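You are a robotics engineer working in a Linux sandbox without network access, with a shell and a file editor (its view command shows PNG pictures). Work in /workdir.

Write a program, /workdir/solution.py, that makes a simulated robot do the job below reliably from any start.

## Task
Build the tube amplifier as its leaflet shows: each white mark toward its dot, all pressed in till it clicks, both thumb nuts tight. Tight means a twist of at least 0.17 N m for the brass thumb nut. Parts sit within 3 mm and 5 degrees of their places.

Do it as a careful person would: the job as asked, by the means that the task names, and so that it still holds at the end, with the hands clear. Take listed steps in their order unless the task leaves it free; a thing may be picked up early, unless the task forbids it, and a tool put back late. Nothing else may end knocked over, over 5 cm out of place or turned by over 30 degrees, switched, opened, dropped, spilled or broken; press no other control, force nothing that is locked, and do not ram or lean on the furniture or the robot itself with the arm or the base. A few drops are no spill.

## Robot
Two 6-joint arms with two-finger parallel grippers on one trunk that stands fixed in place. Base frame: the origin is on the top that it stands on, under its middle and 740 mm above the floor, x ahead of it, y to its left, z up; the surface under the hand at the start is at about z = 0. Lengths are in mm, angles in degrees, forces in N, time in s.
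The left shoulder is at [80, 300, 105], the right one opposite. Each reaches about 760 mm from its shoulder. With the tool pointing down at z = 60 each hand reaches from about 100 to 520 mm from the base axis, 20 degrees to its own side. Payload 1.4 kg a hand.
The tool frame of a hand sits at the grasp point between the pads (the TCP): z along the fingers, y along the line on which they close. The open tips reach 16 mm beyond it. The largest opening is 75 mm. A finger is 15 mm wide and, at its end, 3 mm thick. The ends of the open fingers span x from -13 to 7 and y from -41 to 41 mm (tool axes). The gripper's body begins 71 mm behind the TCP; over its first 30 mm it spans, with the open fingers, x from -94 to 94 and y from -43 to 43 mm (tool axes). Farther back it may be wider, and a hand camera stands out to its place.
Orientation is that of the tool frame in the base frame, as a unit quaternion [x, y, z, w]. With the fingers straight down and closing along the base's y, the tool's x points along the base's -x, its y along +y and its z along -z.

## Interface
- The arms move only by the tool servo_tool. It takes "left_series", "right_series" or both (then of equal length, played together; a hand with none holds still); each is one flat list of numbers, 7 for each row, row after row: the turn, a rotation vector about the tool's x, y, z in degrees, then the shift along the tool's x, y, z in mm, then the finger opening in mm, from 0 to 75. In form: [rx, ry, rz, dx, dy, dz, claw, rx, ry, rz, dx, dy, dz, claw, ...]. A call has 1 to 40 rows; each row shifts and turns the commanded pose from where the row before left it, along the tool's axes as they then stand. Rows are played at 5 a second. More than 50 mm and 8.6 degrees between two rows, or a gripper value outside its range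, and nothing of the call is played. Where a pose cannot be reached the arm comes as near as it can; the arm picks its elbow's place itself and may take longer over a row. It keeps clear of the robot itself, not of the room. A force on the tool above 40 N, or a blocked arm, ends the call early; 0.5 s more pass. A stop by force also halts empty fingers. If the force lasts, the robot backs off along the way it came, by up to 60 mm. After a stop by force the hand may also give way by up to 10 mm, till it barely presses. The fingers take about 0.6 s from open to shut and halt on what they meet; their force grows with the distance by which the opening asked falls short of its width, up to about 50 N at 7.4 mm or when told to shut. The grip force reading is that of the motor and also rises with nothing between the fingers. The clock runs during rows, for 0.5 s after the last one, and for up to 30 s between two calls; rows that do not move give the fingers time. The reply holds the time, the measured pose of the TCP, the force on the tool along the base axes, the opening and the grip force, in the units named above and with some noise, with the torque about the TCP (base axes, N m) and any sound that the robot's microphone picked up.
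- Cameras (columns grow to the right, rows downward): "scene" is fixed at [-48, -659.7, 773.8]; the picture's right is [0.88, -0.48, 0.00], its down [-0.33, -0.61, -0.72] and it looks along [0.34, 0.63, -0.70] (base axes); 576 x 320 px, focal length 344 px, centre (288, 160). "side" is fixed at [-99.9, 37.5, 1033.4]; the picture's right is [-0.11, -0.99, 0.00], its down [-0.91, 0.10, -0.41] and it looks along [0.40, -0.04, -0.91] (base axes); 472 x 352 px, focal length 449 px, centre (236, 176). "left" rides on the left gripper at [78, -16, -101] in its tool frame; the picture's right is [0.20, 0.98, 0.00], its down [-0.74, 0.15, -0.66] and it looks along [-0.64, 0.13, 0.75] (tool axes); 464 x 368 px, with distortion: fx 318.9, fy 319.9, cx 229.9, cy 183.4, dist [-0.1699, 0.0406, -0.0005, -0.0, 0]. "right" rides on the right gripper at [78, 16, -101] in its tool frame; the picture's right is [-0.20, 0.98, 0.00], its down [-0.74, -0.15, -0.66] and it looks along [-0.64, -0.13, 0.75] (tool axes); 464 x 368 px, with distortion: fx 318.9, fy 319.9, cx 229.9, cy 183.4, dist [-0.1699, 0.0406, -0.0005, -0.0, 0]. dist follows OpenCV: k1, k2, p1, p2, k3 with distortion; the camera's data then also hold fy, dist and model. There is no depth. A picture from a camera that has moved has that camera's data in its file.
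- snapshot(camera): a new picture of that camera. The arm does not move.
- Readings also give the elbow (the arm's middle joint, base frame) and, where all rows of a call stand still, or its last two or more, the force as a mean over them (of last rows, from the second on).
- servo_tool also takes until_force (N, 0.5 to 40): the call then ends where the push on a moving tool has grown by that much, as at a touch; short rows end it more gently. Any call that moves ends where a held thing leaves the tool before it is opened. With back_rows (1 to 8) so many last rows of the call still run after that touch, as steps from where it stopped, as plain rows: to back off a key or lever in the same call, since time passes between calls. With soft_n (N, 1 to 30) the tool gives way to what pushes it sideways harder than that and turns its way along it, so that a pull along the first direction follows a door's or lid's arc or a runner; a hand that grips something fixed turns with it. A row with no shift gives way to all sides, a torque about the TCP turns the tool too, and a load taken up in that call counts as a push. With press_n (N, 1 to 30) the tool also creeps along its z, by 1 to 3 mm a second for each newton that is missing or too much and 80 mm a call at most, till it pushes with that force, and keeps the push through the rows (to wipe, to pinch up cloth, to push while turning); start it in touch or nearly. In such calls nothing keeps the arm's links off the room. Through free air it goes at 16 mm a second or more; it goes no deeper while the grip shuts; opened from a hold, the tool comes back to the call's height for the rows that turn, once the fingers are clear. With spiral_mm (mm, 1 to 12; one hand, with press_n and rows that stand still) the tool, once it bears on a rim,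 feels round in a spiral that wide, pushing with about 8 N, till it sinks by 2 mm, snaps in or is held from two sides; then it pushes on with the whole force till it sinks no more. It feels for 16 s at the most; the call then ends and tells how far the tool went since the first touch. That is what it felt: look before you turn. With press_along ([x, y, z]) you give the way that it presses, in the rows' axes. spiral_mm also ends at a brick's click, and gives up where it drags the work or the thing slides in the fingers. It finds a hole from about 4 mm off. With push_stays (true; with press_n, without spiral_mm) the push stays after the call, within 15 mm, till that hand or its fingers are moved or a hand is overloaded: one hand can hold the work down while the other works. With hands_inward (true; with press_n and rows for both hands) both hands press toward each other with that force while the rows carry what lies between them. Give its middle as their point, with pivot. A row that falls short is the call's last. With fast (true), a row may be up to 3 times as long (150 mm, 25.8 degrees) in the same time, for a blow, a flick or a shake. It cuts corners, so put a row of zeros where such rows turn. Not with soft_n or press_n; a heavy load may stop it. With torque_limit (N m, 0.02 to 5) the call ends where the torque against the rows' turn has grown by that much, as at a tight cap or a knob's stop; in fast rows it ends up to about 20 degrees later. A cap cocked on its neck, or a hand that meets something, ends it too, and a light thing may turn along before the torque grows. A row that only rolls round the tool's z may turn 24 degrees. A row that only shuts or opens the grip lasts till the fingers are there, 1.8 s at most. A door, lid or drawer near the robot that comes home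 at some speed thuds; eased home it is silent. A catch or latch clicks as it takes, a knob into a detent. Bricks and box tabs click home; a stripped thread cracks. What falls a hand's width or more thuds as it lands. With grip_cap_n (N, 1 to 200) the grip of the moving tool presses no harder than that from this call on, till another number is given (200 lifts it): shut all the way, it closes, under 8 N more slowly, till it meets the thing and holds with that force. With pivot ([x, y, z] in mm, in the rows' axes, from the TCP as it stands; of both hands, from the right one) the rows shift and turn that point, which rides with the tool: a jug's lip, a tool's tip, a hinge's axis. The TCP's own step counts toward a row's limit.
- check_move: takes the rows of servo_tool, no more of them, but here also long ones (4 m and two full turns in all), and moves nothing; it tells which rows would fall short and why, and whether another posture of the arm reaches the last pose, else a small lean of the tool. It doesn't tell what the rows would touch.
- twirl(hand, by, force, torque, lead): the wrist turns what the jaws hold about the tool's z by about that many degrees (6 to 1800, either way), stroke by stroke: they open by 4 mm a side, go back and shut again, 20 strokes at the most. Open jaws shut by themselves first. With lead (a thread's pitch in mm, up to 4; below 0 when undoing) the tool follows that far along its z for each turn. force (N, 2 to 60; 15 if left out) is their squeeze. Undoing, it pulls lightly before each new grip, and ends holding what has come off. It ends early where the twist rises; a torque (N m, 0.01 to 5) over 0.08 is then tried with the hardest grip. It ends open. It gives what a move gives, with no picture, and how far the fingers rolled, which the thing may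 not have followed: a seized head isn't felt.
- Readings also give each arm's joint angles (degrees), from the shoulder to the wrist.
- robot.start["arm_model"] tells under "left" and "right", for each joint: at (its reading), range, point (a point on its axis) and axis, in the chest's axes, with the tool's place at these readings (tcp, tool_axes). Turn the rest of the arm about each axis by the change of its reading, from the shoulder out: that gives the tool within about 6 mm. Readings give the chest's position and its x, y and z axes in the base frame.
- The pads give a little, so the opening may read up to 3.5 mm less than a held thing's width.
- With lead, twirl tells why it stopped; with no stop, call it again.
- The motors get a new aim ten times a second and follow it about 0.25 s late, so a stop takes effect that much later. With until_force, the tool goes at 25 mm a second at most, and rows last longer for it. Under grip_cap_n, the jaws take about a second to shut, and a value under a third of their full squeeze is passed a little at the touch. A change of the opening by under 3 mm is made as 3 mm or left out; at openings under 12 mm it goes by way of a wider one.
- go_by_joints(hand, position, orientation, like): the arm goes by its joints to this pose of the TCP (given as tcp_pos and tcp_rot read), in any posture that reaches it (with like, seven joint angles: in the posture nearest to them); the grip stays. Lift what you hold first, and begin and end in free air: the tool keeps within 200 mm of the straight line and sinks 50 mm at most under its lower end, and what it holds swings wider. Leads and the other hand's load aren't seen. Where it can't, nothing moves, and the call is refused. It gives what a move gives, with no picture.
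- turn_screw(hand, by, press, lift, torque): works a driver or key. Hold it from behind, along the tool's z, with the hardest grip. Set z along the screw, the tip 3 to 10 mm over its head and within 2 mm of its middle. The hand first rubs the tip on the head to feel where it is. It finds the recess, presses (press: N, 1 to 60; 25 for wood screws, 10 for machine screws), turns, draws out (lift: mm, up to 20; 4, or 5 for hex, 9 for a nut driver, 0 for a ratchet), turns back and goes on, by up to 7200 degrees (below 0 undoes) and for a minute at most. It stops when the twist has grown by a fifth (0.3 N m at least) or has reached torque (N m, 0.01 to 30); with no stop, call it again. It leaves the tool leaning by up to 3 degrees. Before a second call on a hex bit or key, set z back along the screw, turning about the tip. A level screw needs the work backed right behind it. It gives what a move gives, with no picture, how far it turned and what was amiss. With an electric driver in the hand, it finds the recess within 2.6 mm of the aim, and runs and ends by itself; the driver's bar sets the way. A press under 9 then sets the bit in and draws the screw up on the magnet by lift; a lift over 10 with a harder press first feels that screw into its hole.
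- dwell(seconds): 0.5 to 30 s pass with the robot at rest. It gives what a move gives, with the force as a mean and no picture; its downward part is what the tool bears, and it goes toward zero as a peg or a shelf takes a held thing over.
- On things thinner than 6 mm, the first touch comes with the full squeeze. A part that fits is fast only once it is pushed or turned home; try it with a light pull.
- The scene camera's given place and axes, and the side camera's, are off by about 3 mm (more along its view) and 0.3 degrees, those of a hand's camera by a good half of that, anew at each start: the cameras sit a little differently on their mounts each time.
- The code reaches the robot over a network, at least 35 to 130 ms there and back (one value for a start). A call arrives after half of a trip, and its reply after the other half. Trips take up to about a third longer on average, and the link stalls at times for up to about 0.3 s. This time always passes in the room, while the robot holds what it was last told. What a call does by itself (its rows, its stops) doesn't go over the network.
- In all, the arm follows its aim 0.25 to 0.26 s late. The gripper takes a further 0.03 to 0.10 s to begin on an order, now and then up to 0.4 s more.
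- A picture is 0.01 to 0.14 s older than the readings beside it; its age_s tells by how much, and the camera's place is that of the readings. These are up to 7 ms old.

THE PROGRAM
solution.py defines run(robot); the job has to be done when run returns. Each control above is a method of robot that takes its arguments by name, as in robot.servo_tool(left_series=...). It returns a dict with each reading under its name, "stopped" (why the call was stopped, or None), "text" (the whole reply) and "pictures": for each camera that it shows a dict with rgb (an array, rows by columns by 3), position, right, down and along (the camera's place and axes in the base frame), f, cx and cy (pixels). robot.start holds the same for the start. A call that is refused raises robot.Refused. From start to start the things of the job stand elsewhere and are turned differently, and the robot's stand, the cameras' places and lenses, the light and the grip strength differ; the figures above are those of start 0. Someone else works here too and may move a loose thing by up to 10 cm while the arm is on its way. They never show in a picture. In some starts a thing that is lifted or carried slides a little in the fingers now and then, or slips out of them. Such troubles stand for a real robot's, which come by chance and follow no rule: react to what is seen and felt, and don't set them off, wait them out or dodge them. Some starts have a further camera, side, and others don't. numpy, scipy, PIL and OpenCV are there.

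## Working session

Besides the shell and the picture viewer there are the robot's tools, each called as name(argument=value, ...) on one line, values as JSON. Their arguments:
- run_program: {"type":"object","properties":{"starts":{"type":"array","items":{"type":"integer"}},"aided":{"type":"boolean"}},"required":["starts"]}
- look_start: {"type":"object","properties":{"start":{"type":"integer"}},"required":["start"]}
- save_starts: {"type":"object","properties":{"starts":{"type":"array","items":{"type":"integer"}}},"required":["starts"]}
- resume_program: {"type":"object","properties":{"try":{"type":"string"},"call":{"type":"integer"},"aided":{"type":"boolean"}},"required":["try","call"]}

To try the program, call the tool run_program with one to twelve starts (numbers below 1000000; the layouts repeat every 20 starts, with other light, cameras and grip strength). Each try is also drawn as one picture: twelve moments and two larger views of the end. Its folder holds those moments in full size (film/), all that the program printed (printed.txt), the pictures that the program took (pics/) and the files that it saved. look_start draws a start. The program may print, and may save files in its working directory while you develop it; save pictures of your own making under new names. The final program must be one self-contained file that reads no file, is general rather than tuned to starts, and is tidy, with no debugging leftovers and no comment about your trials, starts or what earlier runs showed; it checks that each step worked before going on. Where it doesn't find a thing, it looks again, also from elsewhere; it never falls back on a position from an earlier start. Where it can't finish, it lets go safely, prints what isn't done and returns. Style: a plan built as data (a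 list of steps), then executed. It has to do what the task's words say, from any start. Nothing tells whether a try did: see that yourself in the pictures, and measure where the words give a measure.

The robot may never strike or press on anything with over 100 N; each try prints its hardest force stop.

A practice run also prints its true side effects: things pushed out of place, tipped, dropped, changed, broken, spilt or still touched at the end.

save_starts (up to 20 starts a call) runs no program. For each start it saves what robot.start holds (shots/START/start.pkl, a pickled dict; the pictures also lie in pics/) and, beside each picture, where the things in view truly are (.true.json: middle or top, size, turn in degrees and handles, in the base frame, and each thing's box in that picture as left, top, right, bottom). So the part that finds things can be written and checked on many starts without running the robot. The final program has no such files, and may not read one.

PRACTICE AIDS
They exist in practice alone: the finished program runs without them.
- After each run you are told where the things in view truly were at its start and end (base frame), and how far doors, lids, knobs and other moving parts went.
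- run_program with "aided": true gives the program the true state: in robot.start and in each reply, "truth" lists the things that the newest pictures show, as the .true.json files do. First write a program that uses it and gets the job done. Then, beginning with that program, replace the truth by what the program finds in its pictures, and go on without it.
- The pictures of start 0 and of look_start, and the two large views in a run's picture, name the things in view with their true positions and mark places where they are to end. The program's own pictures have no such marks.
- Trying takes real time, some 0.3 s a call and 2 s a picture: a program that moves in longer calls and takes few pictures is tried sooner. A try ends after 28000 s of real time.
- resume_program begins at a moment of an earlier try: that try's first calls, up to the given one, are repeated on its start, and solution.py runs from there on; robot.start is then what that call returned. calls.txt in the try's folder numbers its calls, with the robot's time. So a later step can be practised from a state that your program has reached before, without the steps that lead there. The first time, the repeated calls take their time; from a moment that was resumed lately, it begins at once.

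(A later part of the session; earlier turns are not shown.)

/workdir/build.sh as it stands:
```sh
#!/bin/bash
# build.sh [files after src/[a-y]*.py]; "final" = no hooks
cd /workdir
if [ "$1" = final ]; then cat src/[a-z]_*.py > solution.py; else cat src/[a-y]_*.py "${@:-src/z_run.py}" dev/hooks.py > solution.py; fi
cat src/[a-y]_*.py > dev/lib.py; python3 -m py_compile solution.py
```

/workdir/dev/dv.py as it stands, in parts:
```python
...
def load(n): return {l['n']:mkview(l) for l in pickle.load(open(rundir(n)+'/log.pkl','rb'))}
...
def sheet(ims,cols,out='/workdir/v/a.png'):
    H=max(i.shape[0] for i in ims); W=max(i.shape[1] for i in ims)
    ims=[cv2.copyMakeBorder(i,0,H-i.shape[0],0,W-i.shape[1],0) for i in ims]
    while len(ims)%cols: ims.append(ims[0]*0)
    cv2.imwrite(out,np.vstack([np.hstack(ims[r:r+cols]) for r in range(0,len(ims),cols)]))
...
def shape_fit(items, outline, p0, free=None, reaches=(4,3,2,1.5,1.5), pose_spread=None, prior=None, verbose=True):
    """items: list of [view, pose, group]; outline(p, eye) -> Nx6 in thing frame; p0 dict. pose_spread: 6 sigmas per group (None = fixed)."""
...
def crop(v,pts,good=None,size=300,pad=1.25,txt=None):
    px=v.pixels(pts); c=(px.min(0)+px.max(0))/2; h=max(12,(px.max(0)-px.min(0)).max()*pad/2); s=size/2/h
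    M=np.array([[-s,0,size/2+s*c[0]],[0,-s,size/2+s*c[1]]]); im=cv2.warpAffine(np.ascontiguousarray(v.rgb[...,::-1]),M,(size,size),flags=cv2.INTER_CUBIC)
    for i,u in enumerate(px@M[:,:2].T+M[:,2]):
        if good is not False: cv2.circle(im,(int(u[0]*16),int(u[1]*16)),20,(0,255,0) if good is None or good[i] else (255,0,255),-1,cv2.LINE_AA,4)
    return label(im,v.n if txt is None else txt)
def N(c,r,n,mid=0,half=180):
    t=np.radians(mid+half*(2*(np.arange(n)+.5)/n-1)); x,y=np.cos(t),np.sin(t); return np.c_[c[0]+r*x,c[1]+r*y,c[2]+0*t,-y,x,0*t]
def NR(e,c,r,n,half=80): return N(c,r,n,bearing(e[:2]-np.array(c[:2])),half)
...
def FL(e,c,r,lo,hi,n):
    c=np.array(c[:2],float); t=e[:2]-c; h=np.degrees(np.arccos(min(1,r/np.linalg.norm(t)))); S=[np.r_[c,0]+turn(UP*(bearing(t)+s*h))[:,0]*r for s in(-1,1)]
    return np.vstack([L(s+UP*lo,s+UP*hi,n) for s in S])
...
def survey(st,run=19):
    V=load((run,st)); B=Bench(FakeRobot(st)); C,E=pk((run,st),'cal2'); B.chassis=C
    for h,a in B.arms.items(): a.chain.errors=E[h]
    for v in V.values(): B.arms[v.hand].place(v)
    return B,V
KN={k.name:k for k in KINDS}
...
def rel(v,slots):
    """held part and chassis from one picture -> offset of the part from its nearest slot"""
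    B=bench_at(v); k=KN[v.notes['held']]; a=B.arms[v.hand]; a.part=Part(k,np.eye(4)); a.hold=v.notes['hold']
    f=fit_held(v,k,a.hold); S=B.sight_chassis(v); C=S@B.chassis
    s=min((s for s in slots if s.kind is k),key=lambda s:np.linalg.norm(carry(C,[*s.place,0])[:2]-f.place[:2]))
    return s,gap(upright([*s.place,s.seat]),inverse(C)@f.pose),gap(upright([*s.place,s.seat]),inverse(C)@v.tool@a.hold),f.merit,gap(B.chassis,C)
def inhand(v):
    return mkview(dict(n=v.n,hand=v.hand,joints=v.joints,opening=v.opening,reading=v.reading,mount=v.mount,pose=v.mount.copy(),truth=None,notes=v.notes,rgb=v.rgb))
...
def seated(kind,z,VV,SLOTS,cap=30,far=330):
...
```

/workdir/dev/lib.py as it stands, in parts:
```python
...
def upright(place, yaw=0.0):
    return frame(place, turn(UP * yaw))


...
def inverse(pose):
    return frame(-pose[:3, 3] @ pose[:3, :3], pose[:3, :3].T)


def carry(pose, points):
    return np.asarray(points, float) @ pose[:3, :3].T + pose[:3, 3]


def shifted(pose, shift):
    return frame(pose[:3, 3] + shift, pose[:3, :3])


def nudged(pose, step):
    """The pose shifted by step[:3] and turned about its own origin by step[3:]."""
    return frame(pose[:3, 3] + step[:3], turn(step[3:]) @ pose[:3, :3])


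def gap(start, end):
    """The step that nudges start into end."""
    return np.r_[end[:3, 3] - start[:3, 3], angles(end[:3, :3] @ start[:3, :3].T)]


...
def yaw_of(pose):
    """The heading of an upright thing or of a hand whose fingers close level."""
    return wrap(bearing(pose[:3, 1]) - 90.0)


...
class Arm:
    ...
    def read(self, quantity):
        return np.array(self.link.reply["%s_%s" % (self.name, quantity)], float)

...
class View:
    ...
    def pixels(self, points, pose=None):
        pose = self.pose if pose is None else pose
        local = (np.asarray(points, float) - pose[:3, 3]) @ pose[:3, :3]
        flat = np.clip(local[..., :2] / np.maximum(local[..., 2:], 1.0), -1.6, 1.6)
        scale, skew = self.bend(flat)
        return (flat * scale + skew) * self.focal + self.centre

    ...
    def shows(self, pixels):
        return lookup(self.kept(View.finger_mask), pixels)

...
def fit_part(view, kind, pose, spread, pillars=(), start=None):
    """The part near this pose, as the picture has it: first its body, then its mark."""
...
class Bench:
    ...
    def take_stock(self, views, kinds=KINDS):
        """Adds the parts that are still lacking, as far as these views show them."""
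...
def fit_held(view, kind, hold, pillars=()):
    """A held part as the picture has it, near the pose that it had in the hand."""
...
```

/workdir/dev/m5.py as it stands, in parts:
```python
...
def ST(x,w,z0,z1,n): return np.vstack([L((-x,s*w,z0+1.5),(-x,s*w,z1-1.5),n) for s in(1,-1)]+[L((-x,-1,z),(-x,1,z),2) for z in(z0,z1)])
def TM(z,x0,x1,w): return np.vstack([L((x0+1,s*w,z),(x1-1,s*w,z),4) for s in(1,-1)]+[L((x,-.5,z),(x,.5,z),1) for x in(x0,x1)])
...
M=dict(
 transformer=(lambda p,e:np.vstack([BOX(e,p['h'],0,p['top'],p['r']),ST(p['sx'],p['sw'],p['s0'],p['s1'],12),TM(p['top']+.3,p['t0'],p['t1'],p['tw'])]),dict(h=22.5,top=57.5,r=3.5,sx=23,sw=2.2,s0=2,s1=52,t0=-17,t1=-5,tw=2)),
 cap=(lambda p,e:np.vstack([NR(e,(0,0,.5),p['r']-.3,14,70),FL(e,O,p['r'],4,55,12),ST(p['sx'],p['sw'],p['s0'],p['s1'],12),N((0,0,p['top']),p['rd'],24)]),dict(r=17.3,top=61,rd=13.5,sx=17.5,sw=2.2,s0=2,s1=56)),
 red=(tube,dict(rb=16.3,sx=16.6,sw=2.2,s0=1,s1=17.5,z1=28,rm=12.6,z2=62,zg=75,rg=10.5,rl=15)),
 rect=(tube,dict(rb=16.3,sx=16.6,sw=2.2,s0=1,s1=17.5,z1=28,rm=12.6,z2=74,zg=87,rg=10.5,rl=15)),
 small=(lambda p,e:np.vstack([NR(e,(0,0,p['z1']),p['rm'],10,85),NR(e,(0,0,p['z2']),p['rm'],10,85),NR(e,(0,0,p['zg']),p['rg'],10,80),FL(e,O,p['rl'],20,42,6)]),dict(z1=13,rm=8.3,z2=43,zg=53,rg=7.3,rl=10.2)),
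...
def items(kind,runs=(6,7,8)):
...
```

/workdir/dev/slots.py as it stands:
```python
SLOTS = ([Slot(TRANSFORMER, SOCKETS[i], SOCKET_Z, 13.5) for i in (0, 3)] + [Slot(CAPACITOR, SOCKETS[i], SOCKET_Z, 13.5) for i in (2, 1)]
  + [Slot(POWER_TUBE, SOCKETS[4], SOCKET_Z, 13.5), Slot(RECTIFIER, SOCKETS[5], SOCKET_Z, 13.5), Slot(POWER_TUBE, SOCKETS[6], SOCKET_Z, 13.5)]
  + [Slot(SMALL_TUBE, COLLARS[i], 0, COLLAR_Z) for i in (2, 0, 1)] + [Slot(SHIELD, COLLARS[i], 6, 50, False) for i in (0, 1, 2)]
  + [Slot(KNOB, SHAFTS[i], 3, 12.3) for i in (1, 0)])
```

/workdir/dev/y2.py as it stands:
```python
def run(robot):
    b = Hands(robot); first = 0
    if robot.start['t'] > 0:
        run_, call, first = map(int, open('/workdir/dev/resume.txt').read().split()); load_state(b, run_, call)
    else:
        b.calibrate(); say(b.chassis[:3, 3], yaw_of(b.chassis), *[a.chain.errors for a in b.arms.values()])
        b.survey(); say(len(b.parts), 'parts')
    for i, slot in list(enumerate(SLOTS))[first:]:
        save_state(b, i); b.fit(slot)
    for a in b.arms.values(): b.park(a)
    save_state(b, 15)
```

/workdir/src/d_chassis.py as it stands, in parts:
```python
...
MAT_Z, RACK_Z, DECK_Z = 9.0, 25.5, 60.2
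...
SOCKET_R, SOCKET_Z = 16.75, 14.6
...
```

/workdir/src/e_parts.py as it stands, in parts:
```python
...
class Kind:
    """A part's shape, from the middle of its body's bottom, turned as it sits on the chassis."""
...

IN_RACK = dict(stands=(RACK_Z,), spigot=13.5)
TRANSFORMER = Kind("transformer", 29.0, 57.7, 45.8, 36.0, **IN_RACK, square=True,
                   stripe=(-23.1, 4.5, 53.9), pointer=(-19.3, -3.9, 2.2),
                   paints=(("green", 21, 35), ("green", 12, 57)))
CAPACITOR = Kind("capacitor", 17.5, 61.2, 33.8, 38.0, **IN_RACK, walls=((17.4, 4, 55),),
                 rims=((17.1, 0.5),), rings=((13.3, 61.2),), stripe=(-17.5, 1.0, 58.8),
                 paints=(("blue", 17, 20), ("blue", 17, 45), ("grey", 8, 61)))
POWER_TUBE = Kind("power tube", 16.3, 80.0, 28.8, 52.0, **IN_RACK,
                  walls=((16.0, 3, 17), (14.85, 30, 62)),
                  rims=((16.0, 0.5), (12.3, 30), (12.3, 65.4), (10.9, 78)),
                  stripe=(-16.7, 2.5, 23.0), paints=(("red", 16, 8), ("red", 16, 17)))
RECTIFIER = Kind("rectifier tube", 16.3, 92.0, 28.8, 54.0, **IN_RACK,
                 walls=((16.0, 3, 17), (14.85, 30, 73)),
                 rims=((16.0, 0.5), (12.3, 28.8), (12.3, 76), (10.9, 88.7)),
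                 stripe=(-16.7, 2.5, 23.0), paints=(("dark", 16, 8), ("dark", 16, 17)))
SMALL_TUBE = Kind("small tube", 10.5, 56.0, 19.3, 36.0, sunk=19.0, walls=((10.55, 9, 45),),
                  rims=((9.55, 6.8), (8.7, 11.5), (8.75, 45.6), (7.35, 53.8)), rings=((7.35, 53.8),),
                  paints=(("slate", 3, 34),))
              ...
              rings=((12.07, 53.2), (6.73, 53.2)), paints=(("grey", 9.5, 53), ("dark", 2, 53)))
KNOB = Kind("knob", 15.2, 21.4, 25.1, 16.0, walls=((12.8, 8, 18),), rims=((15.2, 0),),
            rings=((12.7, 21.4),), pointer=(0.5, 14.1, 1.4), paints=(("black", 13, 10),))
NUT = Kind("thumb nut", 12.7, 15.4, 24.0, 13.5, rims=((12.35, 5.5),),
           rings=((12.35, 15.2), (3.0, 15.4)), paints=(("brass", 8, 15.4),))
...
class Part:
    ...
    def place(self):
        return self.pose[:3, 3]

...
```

View /workdir/v/a.png

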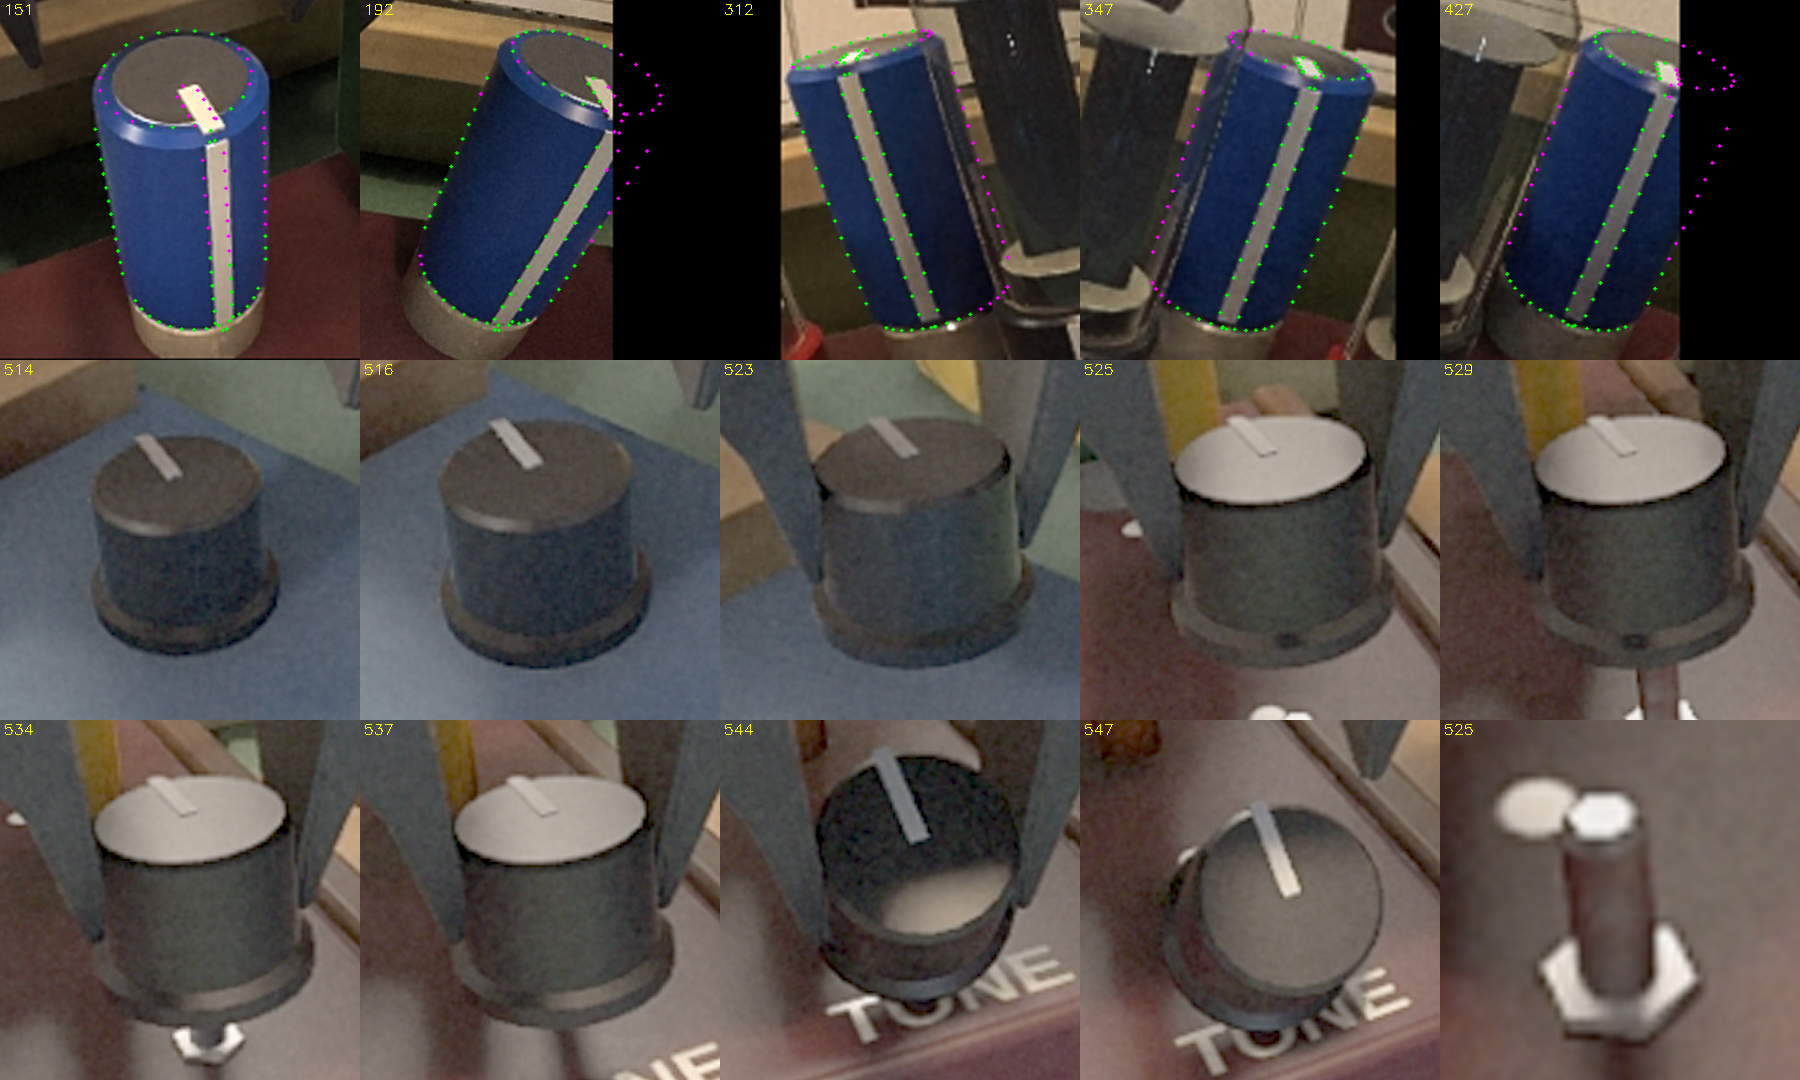

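```bash
/workdir/p <<'E'
from m5 import M,ST,TM,O
V=load(22); I=[]
for n in (514,516):
    v=V[n]; P0=[p_ for k,p_,f_ in V[516].notes['parts'] if k=='knob' and p_[1,3]<0][0]; I.append([v,upright([*P0[:2,3],MAT_Z],yaw_of(P0)),'s'])
for st in (1,2,3,5,9):
    B,W=survey(st); B.take_stock(list(W.values())[-12:],[KNOB]); 
    for i,part in enumerate(B.parts):
        for n,v in W.items():
            pts=carry(part.pose,N((0,0,10),15,8)[:,:3])
            if v.shows(v.pixels(pts)).all() and np.linalg.norm(v.eye-part.place)<330:
                q=fit_part(v,KNOB,part.pose,[4,4,1,.3,.3,6])
                if q.merit>.6: I.append([v,upright([*q.place[:2],MAT_Z],yaw_of(q.pose)),'%d-%d-%d'%(st,i,n)])
    print(st,len(B.parts),len(I))
for n in (523,525,529,534): I.append([inhand(V[n]),shifted(V[523].notes['hold'],[0,-2.3,0]),'h'])
def f(p,e): return np.vstack([NR(e,(0,0,p['z0']),p['rs'],18,100),FL(e,O,p['r'],8,18,4),N((0,0,p['top']),p['rt'],24),TM(p['zp'],p['t0'],p['t1'],p['tw'])])
p=dict(z0=0,rs=15,r=12.8,top=21.3,rt=12.4,t0=.8,t1=13.5,tw=1.2,zp=21.8)
for r in range(2):
    p,d,P,G=shape_fit(I,f,p,reaches=(4,3,2),pose_spread=np.array([1.5,1.5,.3,.3,.3,3]),prior=dict(z0=.01))
    for it in I: it[1]=nudged(it[1],d[it[2]]*[1,1,it[2]=='h',it[2]=='h',it[2]=='h',1])
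print(d['h'],d['s'],gap(V[523].notes['hold'],I[-1][1]),gap(I[-1][1],V[534].notes['hold']))
ims=[crop(I[k][0],P[k],G[k],300,1.4) for k in list(range(min(8,len(I))))+[-4,-3,-2,-1]]
sheet(ims,6)
E
```

```text
1 2 6
2 2 10
3 2 14
5 2 18
9 2 22
{'z0': (-0.0, 0.01), 'rs': (14.98, 0.02), 'r': (13.09, 0.03), 'top': (21.75, 0.06), 'rt': (12.84, 0.02), 't0': (-0.01, 0.07), 't1': (13.71, 0.07), 'tw': (1.38, 0.02), 'zp': (22.42, 0.08)} rms 0.37 good 0.81
{'z0': (-0.0, 0.01), 'rs': (14.99, 0.02), 'r': (13.09, 0.03), 'top': (21.74, 0.05), 'rt': (12.84, 0.02), 't0': (-0.04, 0.07), 't1': (13.64, 0.07), 'tw': (1.37, 0.02), 'zp': (22.46, 0.08)} rms 0.38 good 0.81
[ 0.36  0.32 -0.38 -0.92  0.18 -0.23] [-0.1   0.06 -0.95 -0.8  -0.64  0.17] [ 2.45 -2.45 -0.82 -2.23  1.06 -2.09] [-8.39 -0.89  9.61  2.17 -1.95  2.1 ]
```

View /workdir/v/a.png

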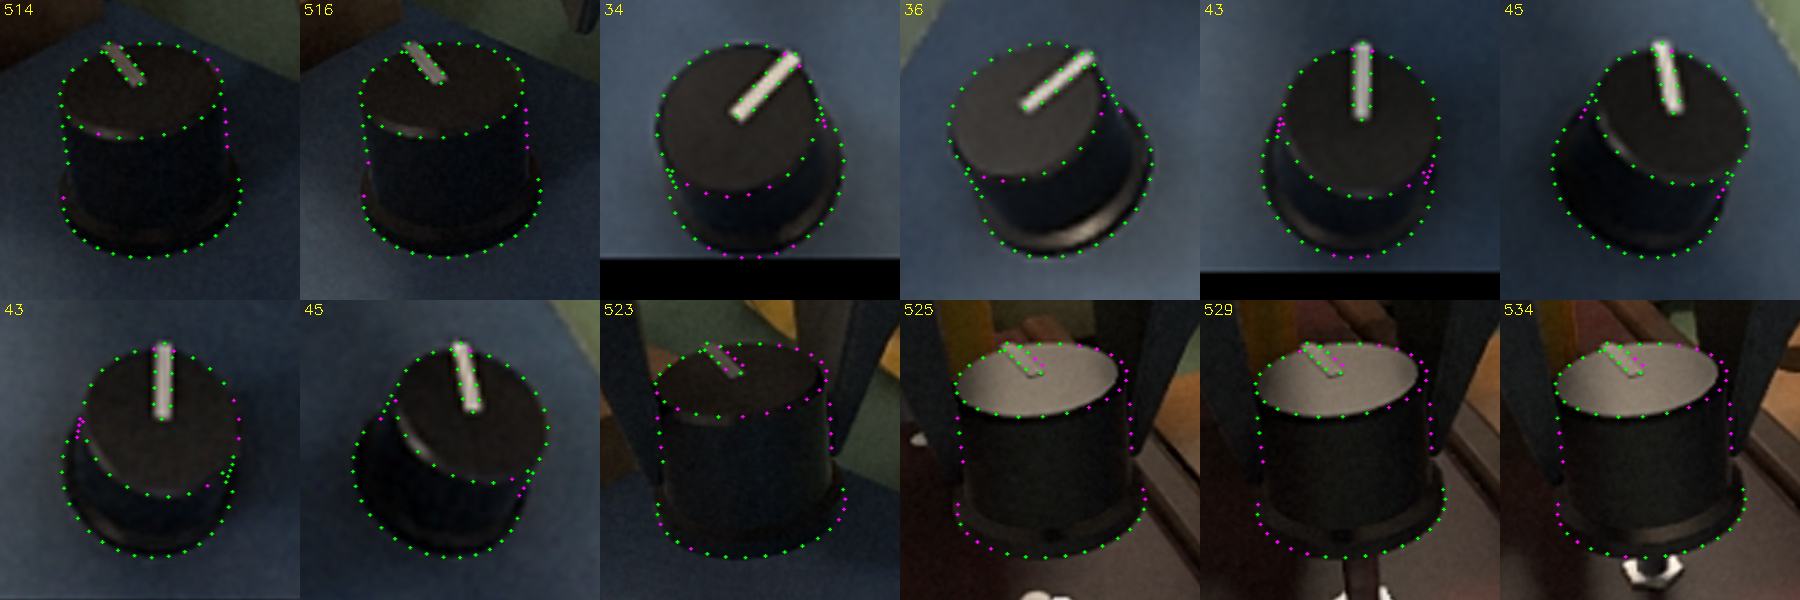

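```bash
/workdir/p <<'E'
cut('src/e_parts.py','IN_RACK = dict','SMALL_TUBE = Kind','''IN_RACK = dict(stands=(RACK_Z,), spigot=13.5)
TRANSFORMER = Kind("transformer", 29.0, 58.3, 45.8, 36.0, **IN_RACK, square=True,
                   stripe=(-23.3, 5.0, 54.5), pointer=(-19.4, -4.0, 2.15),
                   paints=(("green", 21, 35), ("green", 12, 57)))
CAPACITOR = Kind("capacitor", 17.5, 62.6, 33.8, 39.0, **IN_RACK, walls=((17.35, 5, 56),),
                 rims=((16.2, 0.95),), rings=((13.2, 62.1),), stripe=(-18.25, 1.8, 60.7),
                 pointer=(-17.9, -4.2, 2.1),
                 paints=(("blue", 17, 20), ("blue", 17, 45), ("grey", 8, 62)))
POWER_TUBE = Kind("power tube", 16.3, 80.0, 28.8, 52.0, **IN_RACK,
                  walls=((16.05, 3, 17), (14.9, 30, 62)),
                  rims=((16.05, 0.5), (12.25, 29.3), (12.25, 64.55), (11.05, 77.1)),
                  stripe=(-16.8, 1.0, 22.6), paints=(("red", 16, 8), ("red", 16, 17)))
RECTIFIER = Kind("rectifier tube", 16.3, 92.0, 28.8, 54.0, **IN_RACK,
                 walls=((16.05, 3, 17), (14.9, 30, 73)),
                 rims=((16.05, 0.5), (12.25, 29.3), (12.25, 76.5), (11.05, 89.0)),
                 stripe=(-16.8, 1.0, 22.6), paints=(("dark", 16, 8), ("dark", 16, 17)))
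''')
cut('src/e_parts.py','KNOB = Kind','NUT = Kind','''KNOB = Kind("knob", 15.0, 22.1, 25.1, 16.0, walls=((13.0, 8, 18),), rims=((15.0, 0),),
            rings=((12.4, 21.8),), pointer=(0.0, 13.6, 1.35), paints=(("black", 13, 10),))
''')
E
cd /workdir; ./build.sh dev/slots.py dev/y2.py; /workdir/p <<'E'
from m5 import M
exec(open('slots.py').read())
VV=[v for r in (21,22) for v in load(r).values() if not(r==21 and v.n>286)]
for key,kind,p in (('transformer',TRANSFORMER,dict(h=22.6,top=57.7,r=3.4,sx=23.1,sw=2.2,s0=4.5,s1=53.9,t0=-19.3,t1=-3.9,tw=2.2)),('red',POWER_TUBE,dict(rb=16,sx=16.7,sw=2.2,s0=2.5,s1=23,z1=30,rm=12.3,z2=65.4,zg=78,rg=10.9,rl=14.85)),('rect',RECTIFIER,dict(rb=16,sx=16.7,sw=2.2,s0=2.5,s1=23,z1=28.8,rm=12.3,z2=76,zg=88.7,rg=10.9,rl=14.85))):
    I=seated(kind,SOCKET_Z,VV,SLOTS,20)
    for r in range(2): p,d,P,G=shape_fit(I,M[key][0],p,reaches=(4,3,2),pose_spread=np.array([.01,.01,.001,.01,.01,2]),verbose=r)
for run in (20,21):
  V=load(run)
  for n,v in V.items():
    if v.notes['held'] and v.notes['where'][:3] in('fit','ins') and not (run==21 and n>286):
        for r in range(2): v.notes['hold']=inverse(v.tool)@fit_held(v,KN[v.notes['held']],v.notes['hold']).pose
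        s,g,g2,m,c=rel(v,SLOTS)
        if g[2]<15.5: print(run,n,v.hand[0],v.notes['where'][:3],s,'%.2f'%m,g.round(1))
E
```

```text
{'h': (23.15, 0.02), 'top': (58.83, 0.01), 'r': (5.22, 0.05), 'sx': (23.28, 0.02), 'sw': (2.15, 0.01), 's0': (5.46, 0.05), 's1': (54.86, 0.03), 't0': (-19.51, 0.05), 't1': (-4.02, 0.05), 'tw': (2.1, 0.02)} rms 0.37 good 0.84
{'rb': (15.88, 0.01), 'sx': (16.4, 0.05), 'sw': (2.15, 0.02), 's0': (1.29, 0.12), 's1': (22.26, 0.06), 'z1': (29.28, 0.03), 'rm': (12.18, 0.02), 'z2': (64.31, 0.02), 'zg': (76.89, 0.03), 'rg': (11.06, 0.03), 'rl': (14.92, 0.01)} rms 0.32 good 0.72
{'rb': (15.82, 0.01), 'sx': (16.4, 0.05), 'sw': (2.14, 0.01), 's0': (0.94, 0.06), 's1': (22.46, 0.06), 'z1': (29.39, 0.02), 'rm': (12.25, 0.02), 'z2': (76.33, 0.02), 'zg': (88.86, 0.02), 'rg': (11.13, 0.03), 'rl': (14.96, 0.01)} rms 0.34 good 0.80
20 63 l ins left transformer 0.88 [-3.6  0.9 14.   0.7  1.4 -0.9]
20 75 l fit left transformer 0.94 [ 0.5 -0.   1.  -0.4 -0.4  0.2]
20 80 l fit left transformer 0.93 [ 0.7 -0.1 -0.5 -0.2  0.2  0.7]
20 105 r fit right transformer 0.92 [ 0.8  0.1  0.8 -0.   0.6 -0. ]
20 111 r fit right transformer 0.85 [ 0.5  1.5  1.6  0.5 -0.8  2.7]
20 137 r ins right capacitor 0.90 [-0.1  0.2 12.2  0.7 -0.5 13.4]
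20 150 r ins right capacitor 0.91 [-0.7  0.3 11.   0.1 -0.4 13.1]
20 152 r ins right capacitor 0.91 [-0.6  0.3 13.5 -0.4  0.6 13.3]
20 162 r ins right capacitor 0.91 [-0.4  0.2 11.9  0.3 -0.6 13.2]
20 175 r ins right capacitor 0.92 [-4.1  1.6 14.4  0.6 -0.7 13.5]
20 187 r ins right capacitor 0.93 [-0.8  0.3 11.   0.1 -0.8 13.5]
20 203 r ins right capacitor 0.91 [-0.8  0.1 11.1  0.9 -0.8 13. ]
20 213 r ins right capacitor 0.91 [ 1.6  1.3 14.4  0.6 -0.8 13.2]
20 227 r ins right capacitor 0.91 [-4.4  0.6 14.4  0.7 -1.  13.2]
21 130 r ins right capacitor 0.97 [-0.3  0.4 13.9  0.2  0.6 -1. ]
21 133 r ins right capacitor 0.97 [-0.6  0.2  8.4  0.8 -0.1 -0.9]
21 135 r ins right capacitor 0.94 [-0.2  0.4  8.5 -0.3  1.3 -0.8]
21 144 r fit right capacitor 0.95 [-0.8  0.2  7.7  1.1 -1.  -1.2]
21 148 r fit right capacitor 0.94 [-0.7  0.3  1.1  0.6 -0.5 -1. ]
21 171 l ins left capacitor 0.93 [-1.1 -0.5 15.5 -0.  -0.1  0.7]
21 174 l ins left capacitor 0.89 [-0.8 -0.1 11.1 -0.9 -1.1  0.7]
21 176 l ins left capacitor 0.90 [-0.9 -0.3 13.5 -0.2  0.3  0.7]
21 184 l ins left capacitor 0.93 [-1.3 -0.8 15.3  0.1  0.1  0.8]
21 188 l fit left capacitor 0.89 [-1.  -0.1  7.6 -1.  -1.4  0.9]
21 192 l fit left capacitor 0.94 [-0.8 -0.3  1.2 -0.4 -0.4  0.3]
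21 219 l fit left power tube 0.92 [0.4 0.2 0.9 0.3 0.8 0.1]
21 225 l fit left power tube 0.97 [ 0.4 -0.   0.2 -0.2 -0.2 -0.4]
21 250 r fit middle rectifier tube 0.94 [ 0.7 -0.3 -0.3 -0.5  1.6 -1.1]
21 255 r fit middle rectifier tube 0.93 [ 0.9 -0.2 -0.9  0.1  0.1 -1.1]
21 278 r fit right power tube 0.94 [ 0.2  0.1  0.5 -0.   1.1 -0.3]
21 283 r fit right power tube 0.95 [ 0.7 -0.1 -0.4  0.1 -0.5 -0.2]
```

```bash
/workdir/p <<'E'
for run in (20,21,22):
  for n,v in load(run).items():
    for t in v.truth or []:
        if 'knob' in t['name'] and t['centre'][1]>0 and globals().get('last')!=t['centre']: last=t['centre']; print(run,n,t)
for n,v in load(22).items():
    if any('knob' in t['name'] and t['centre'][1]>0 for t in v.truth or []): print(n,end=' ')
E
tail -4 /workdir/runs/022_start2/io.txt | cut -c1-250
```

```text
20 4 {'name': 'control knob', 'centre': [272.0, 352.0, 20.0], 'size': [28.0, 28.0, 22.0], 'yaw': -116.0, 'tilt': 0, 'foot_top_z': [9.0, 31.0]}
21 351 {'name': 'control knob', 'centre': [273.0, 352.0, 20.0], 'size': [28.0, 28.0, 22.0], 'yaw': -116.0, 'tilt': 0, 'foot_top_z': [9.0, 31.0]}
22 288 {'name': 'control knob', 'centre': [272.0, 352.0, 20.0], 'size': [28.0, 28.0, 22.0], 'yaw': -116.0, 'tilt': 0, 'foot_top_z': [9.0, 31.0]}
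22 544 {'name': 'control knob', 'centre': [273.0, 352.0, 20.0], 'size': [28.0, 28.0, 22.0], 'yaw': -116.0, 'tilt': 0, 'foot_top_z': [9.0, 31.0]}
22 550 {'name': 'control knob', 'centre': [228.0, 264.0, 20.0], 'size': [28.0, 28.0, 22.0], 'yaw': -109.0, 'tilt': 0, 'foot_top_z': [9.0, 31.0]}
288 290 295 297 301 304 308 312 315 318 320 325 327 331 333 336 338 339 342 345 347 349 352 355 359 362 364 366 373 375 379 385 389 393 396 398 400 405 407 411 414 420 424 427 429 431 436 438 442 446 452 456 459 462 464 471 473 477 483 490 492 494 499 505 509 512 514 516 523 525 529 534 537 544 547 550 547 snapshot right
548 686.8 servo right 12 {} [262.3, -299.9, 199.6] F [-1.3, 1.5, -2.6] M [-0.03, -0.08, -0.07] g 39.5 0.1
549 690.3 servo left 9 {} [243.6, 357.8, 62.7] F [1.2, 0.4, 1.4] M [-0.03, 0.01, 0.0] g 48.8 0.0
550 snapshot left
```

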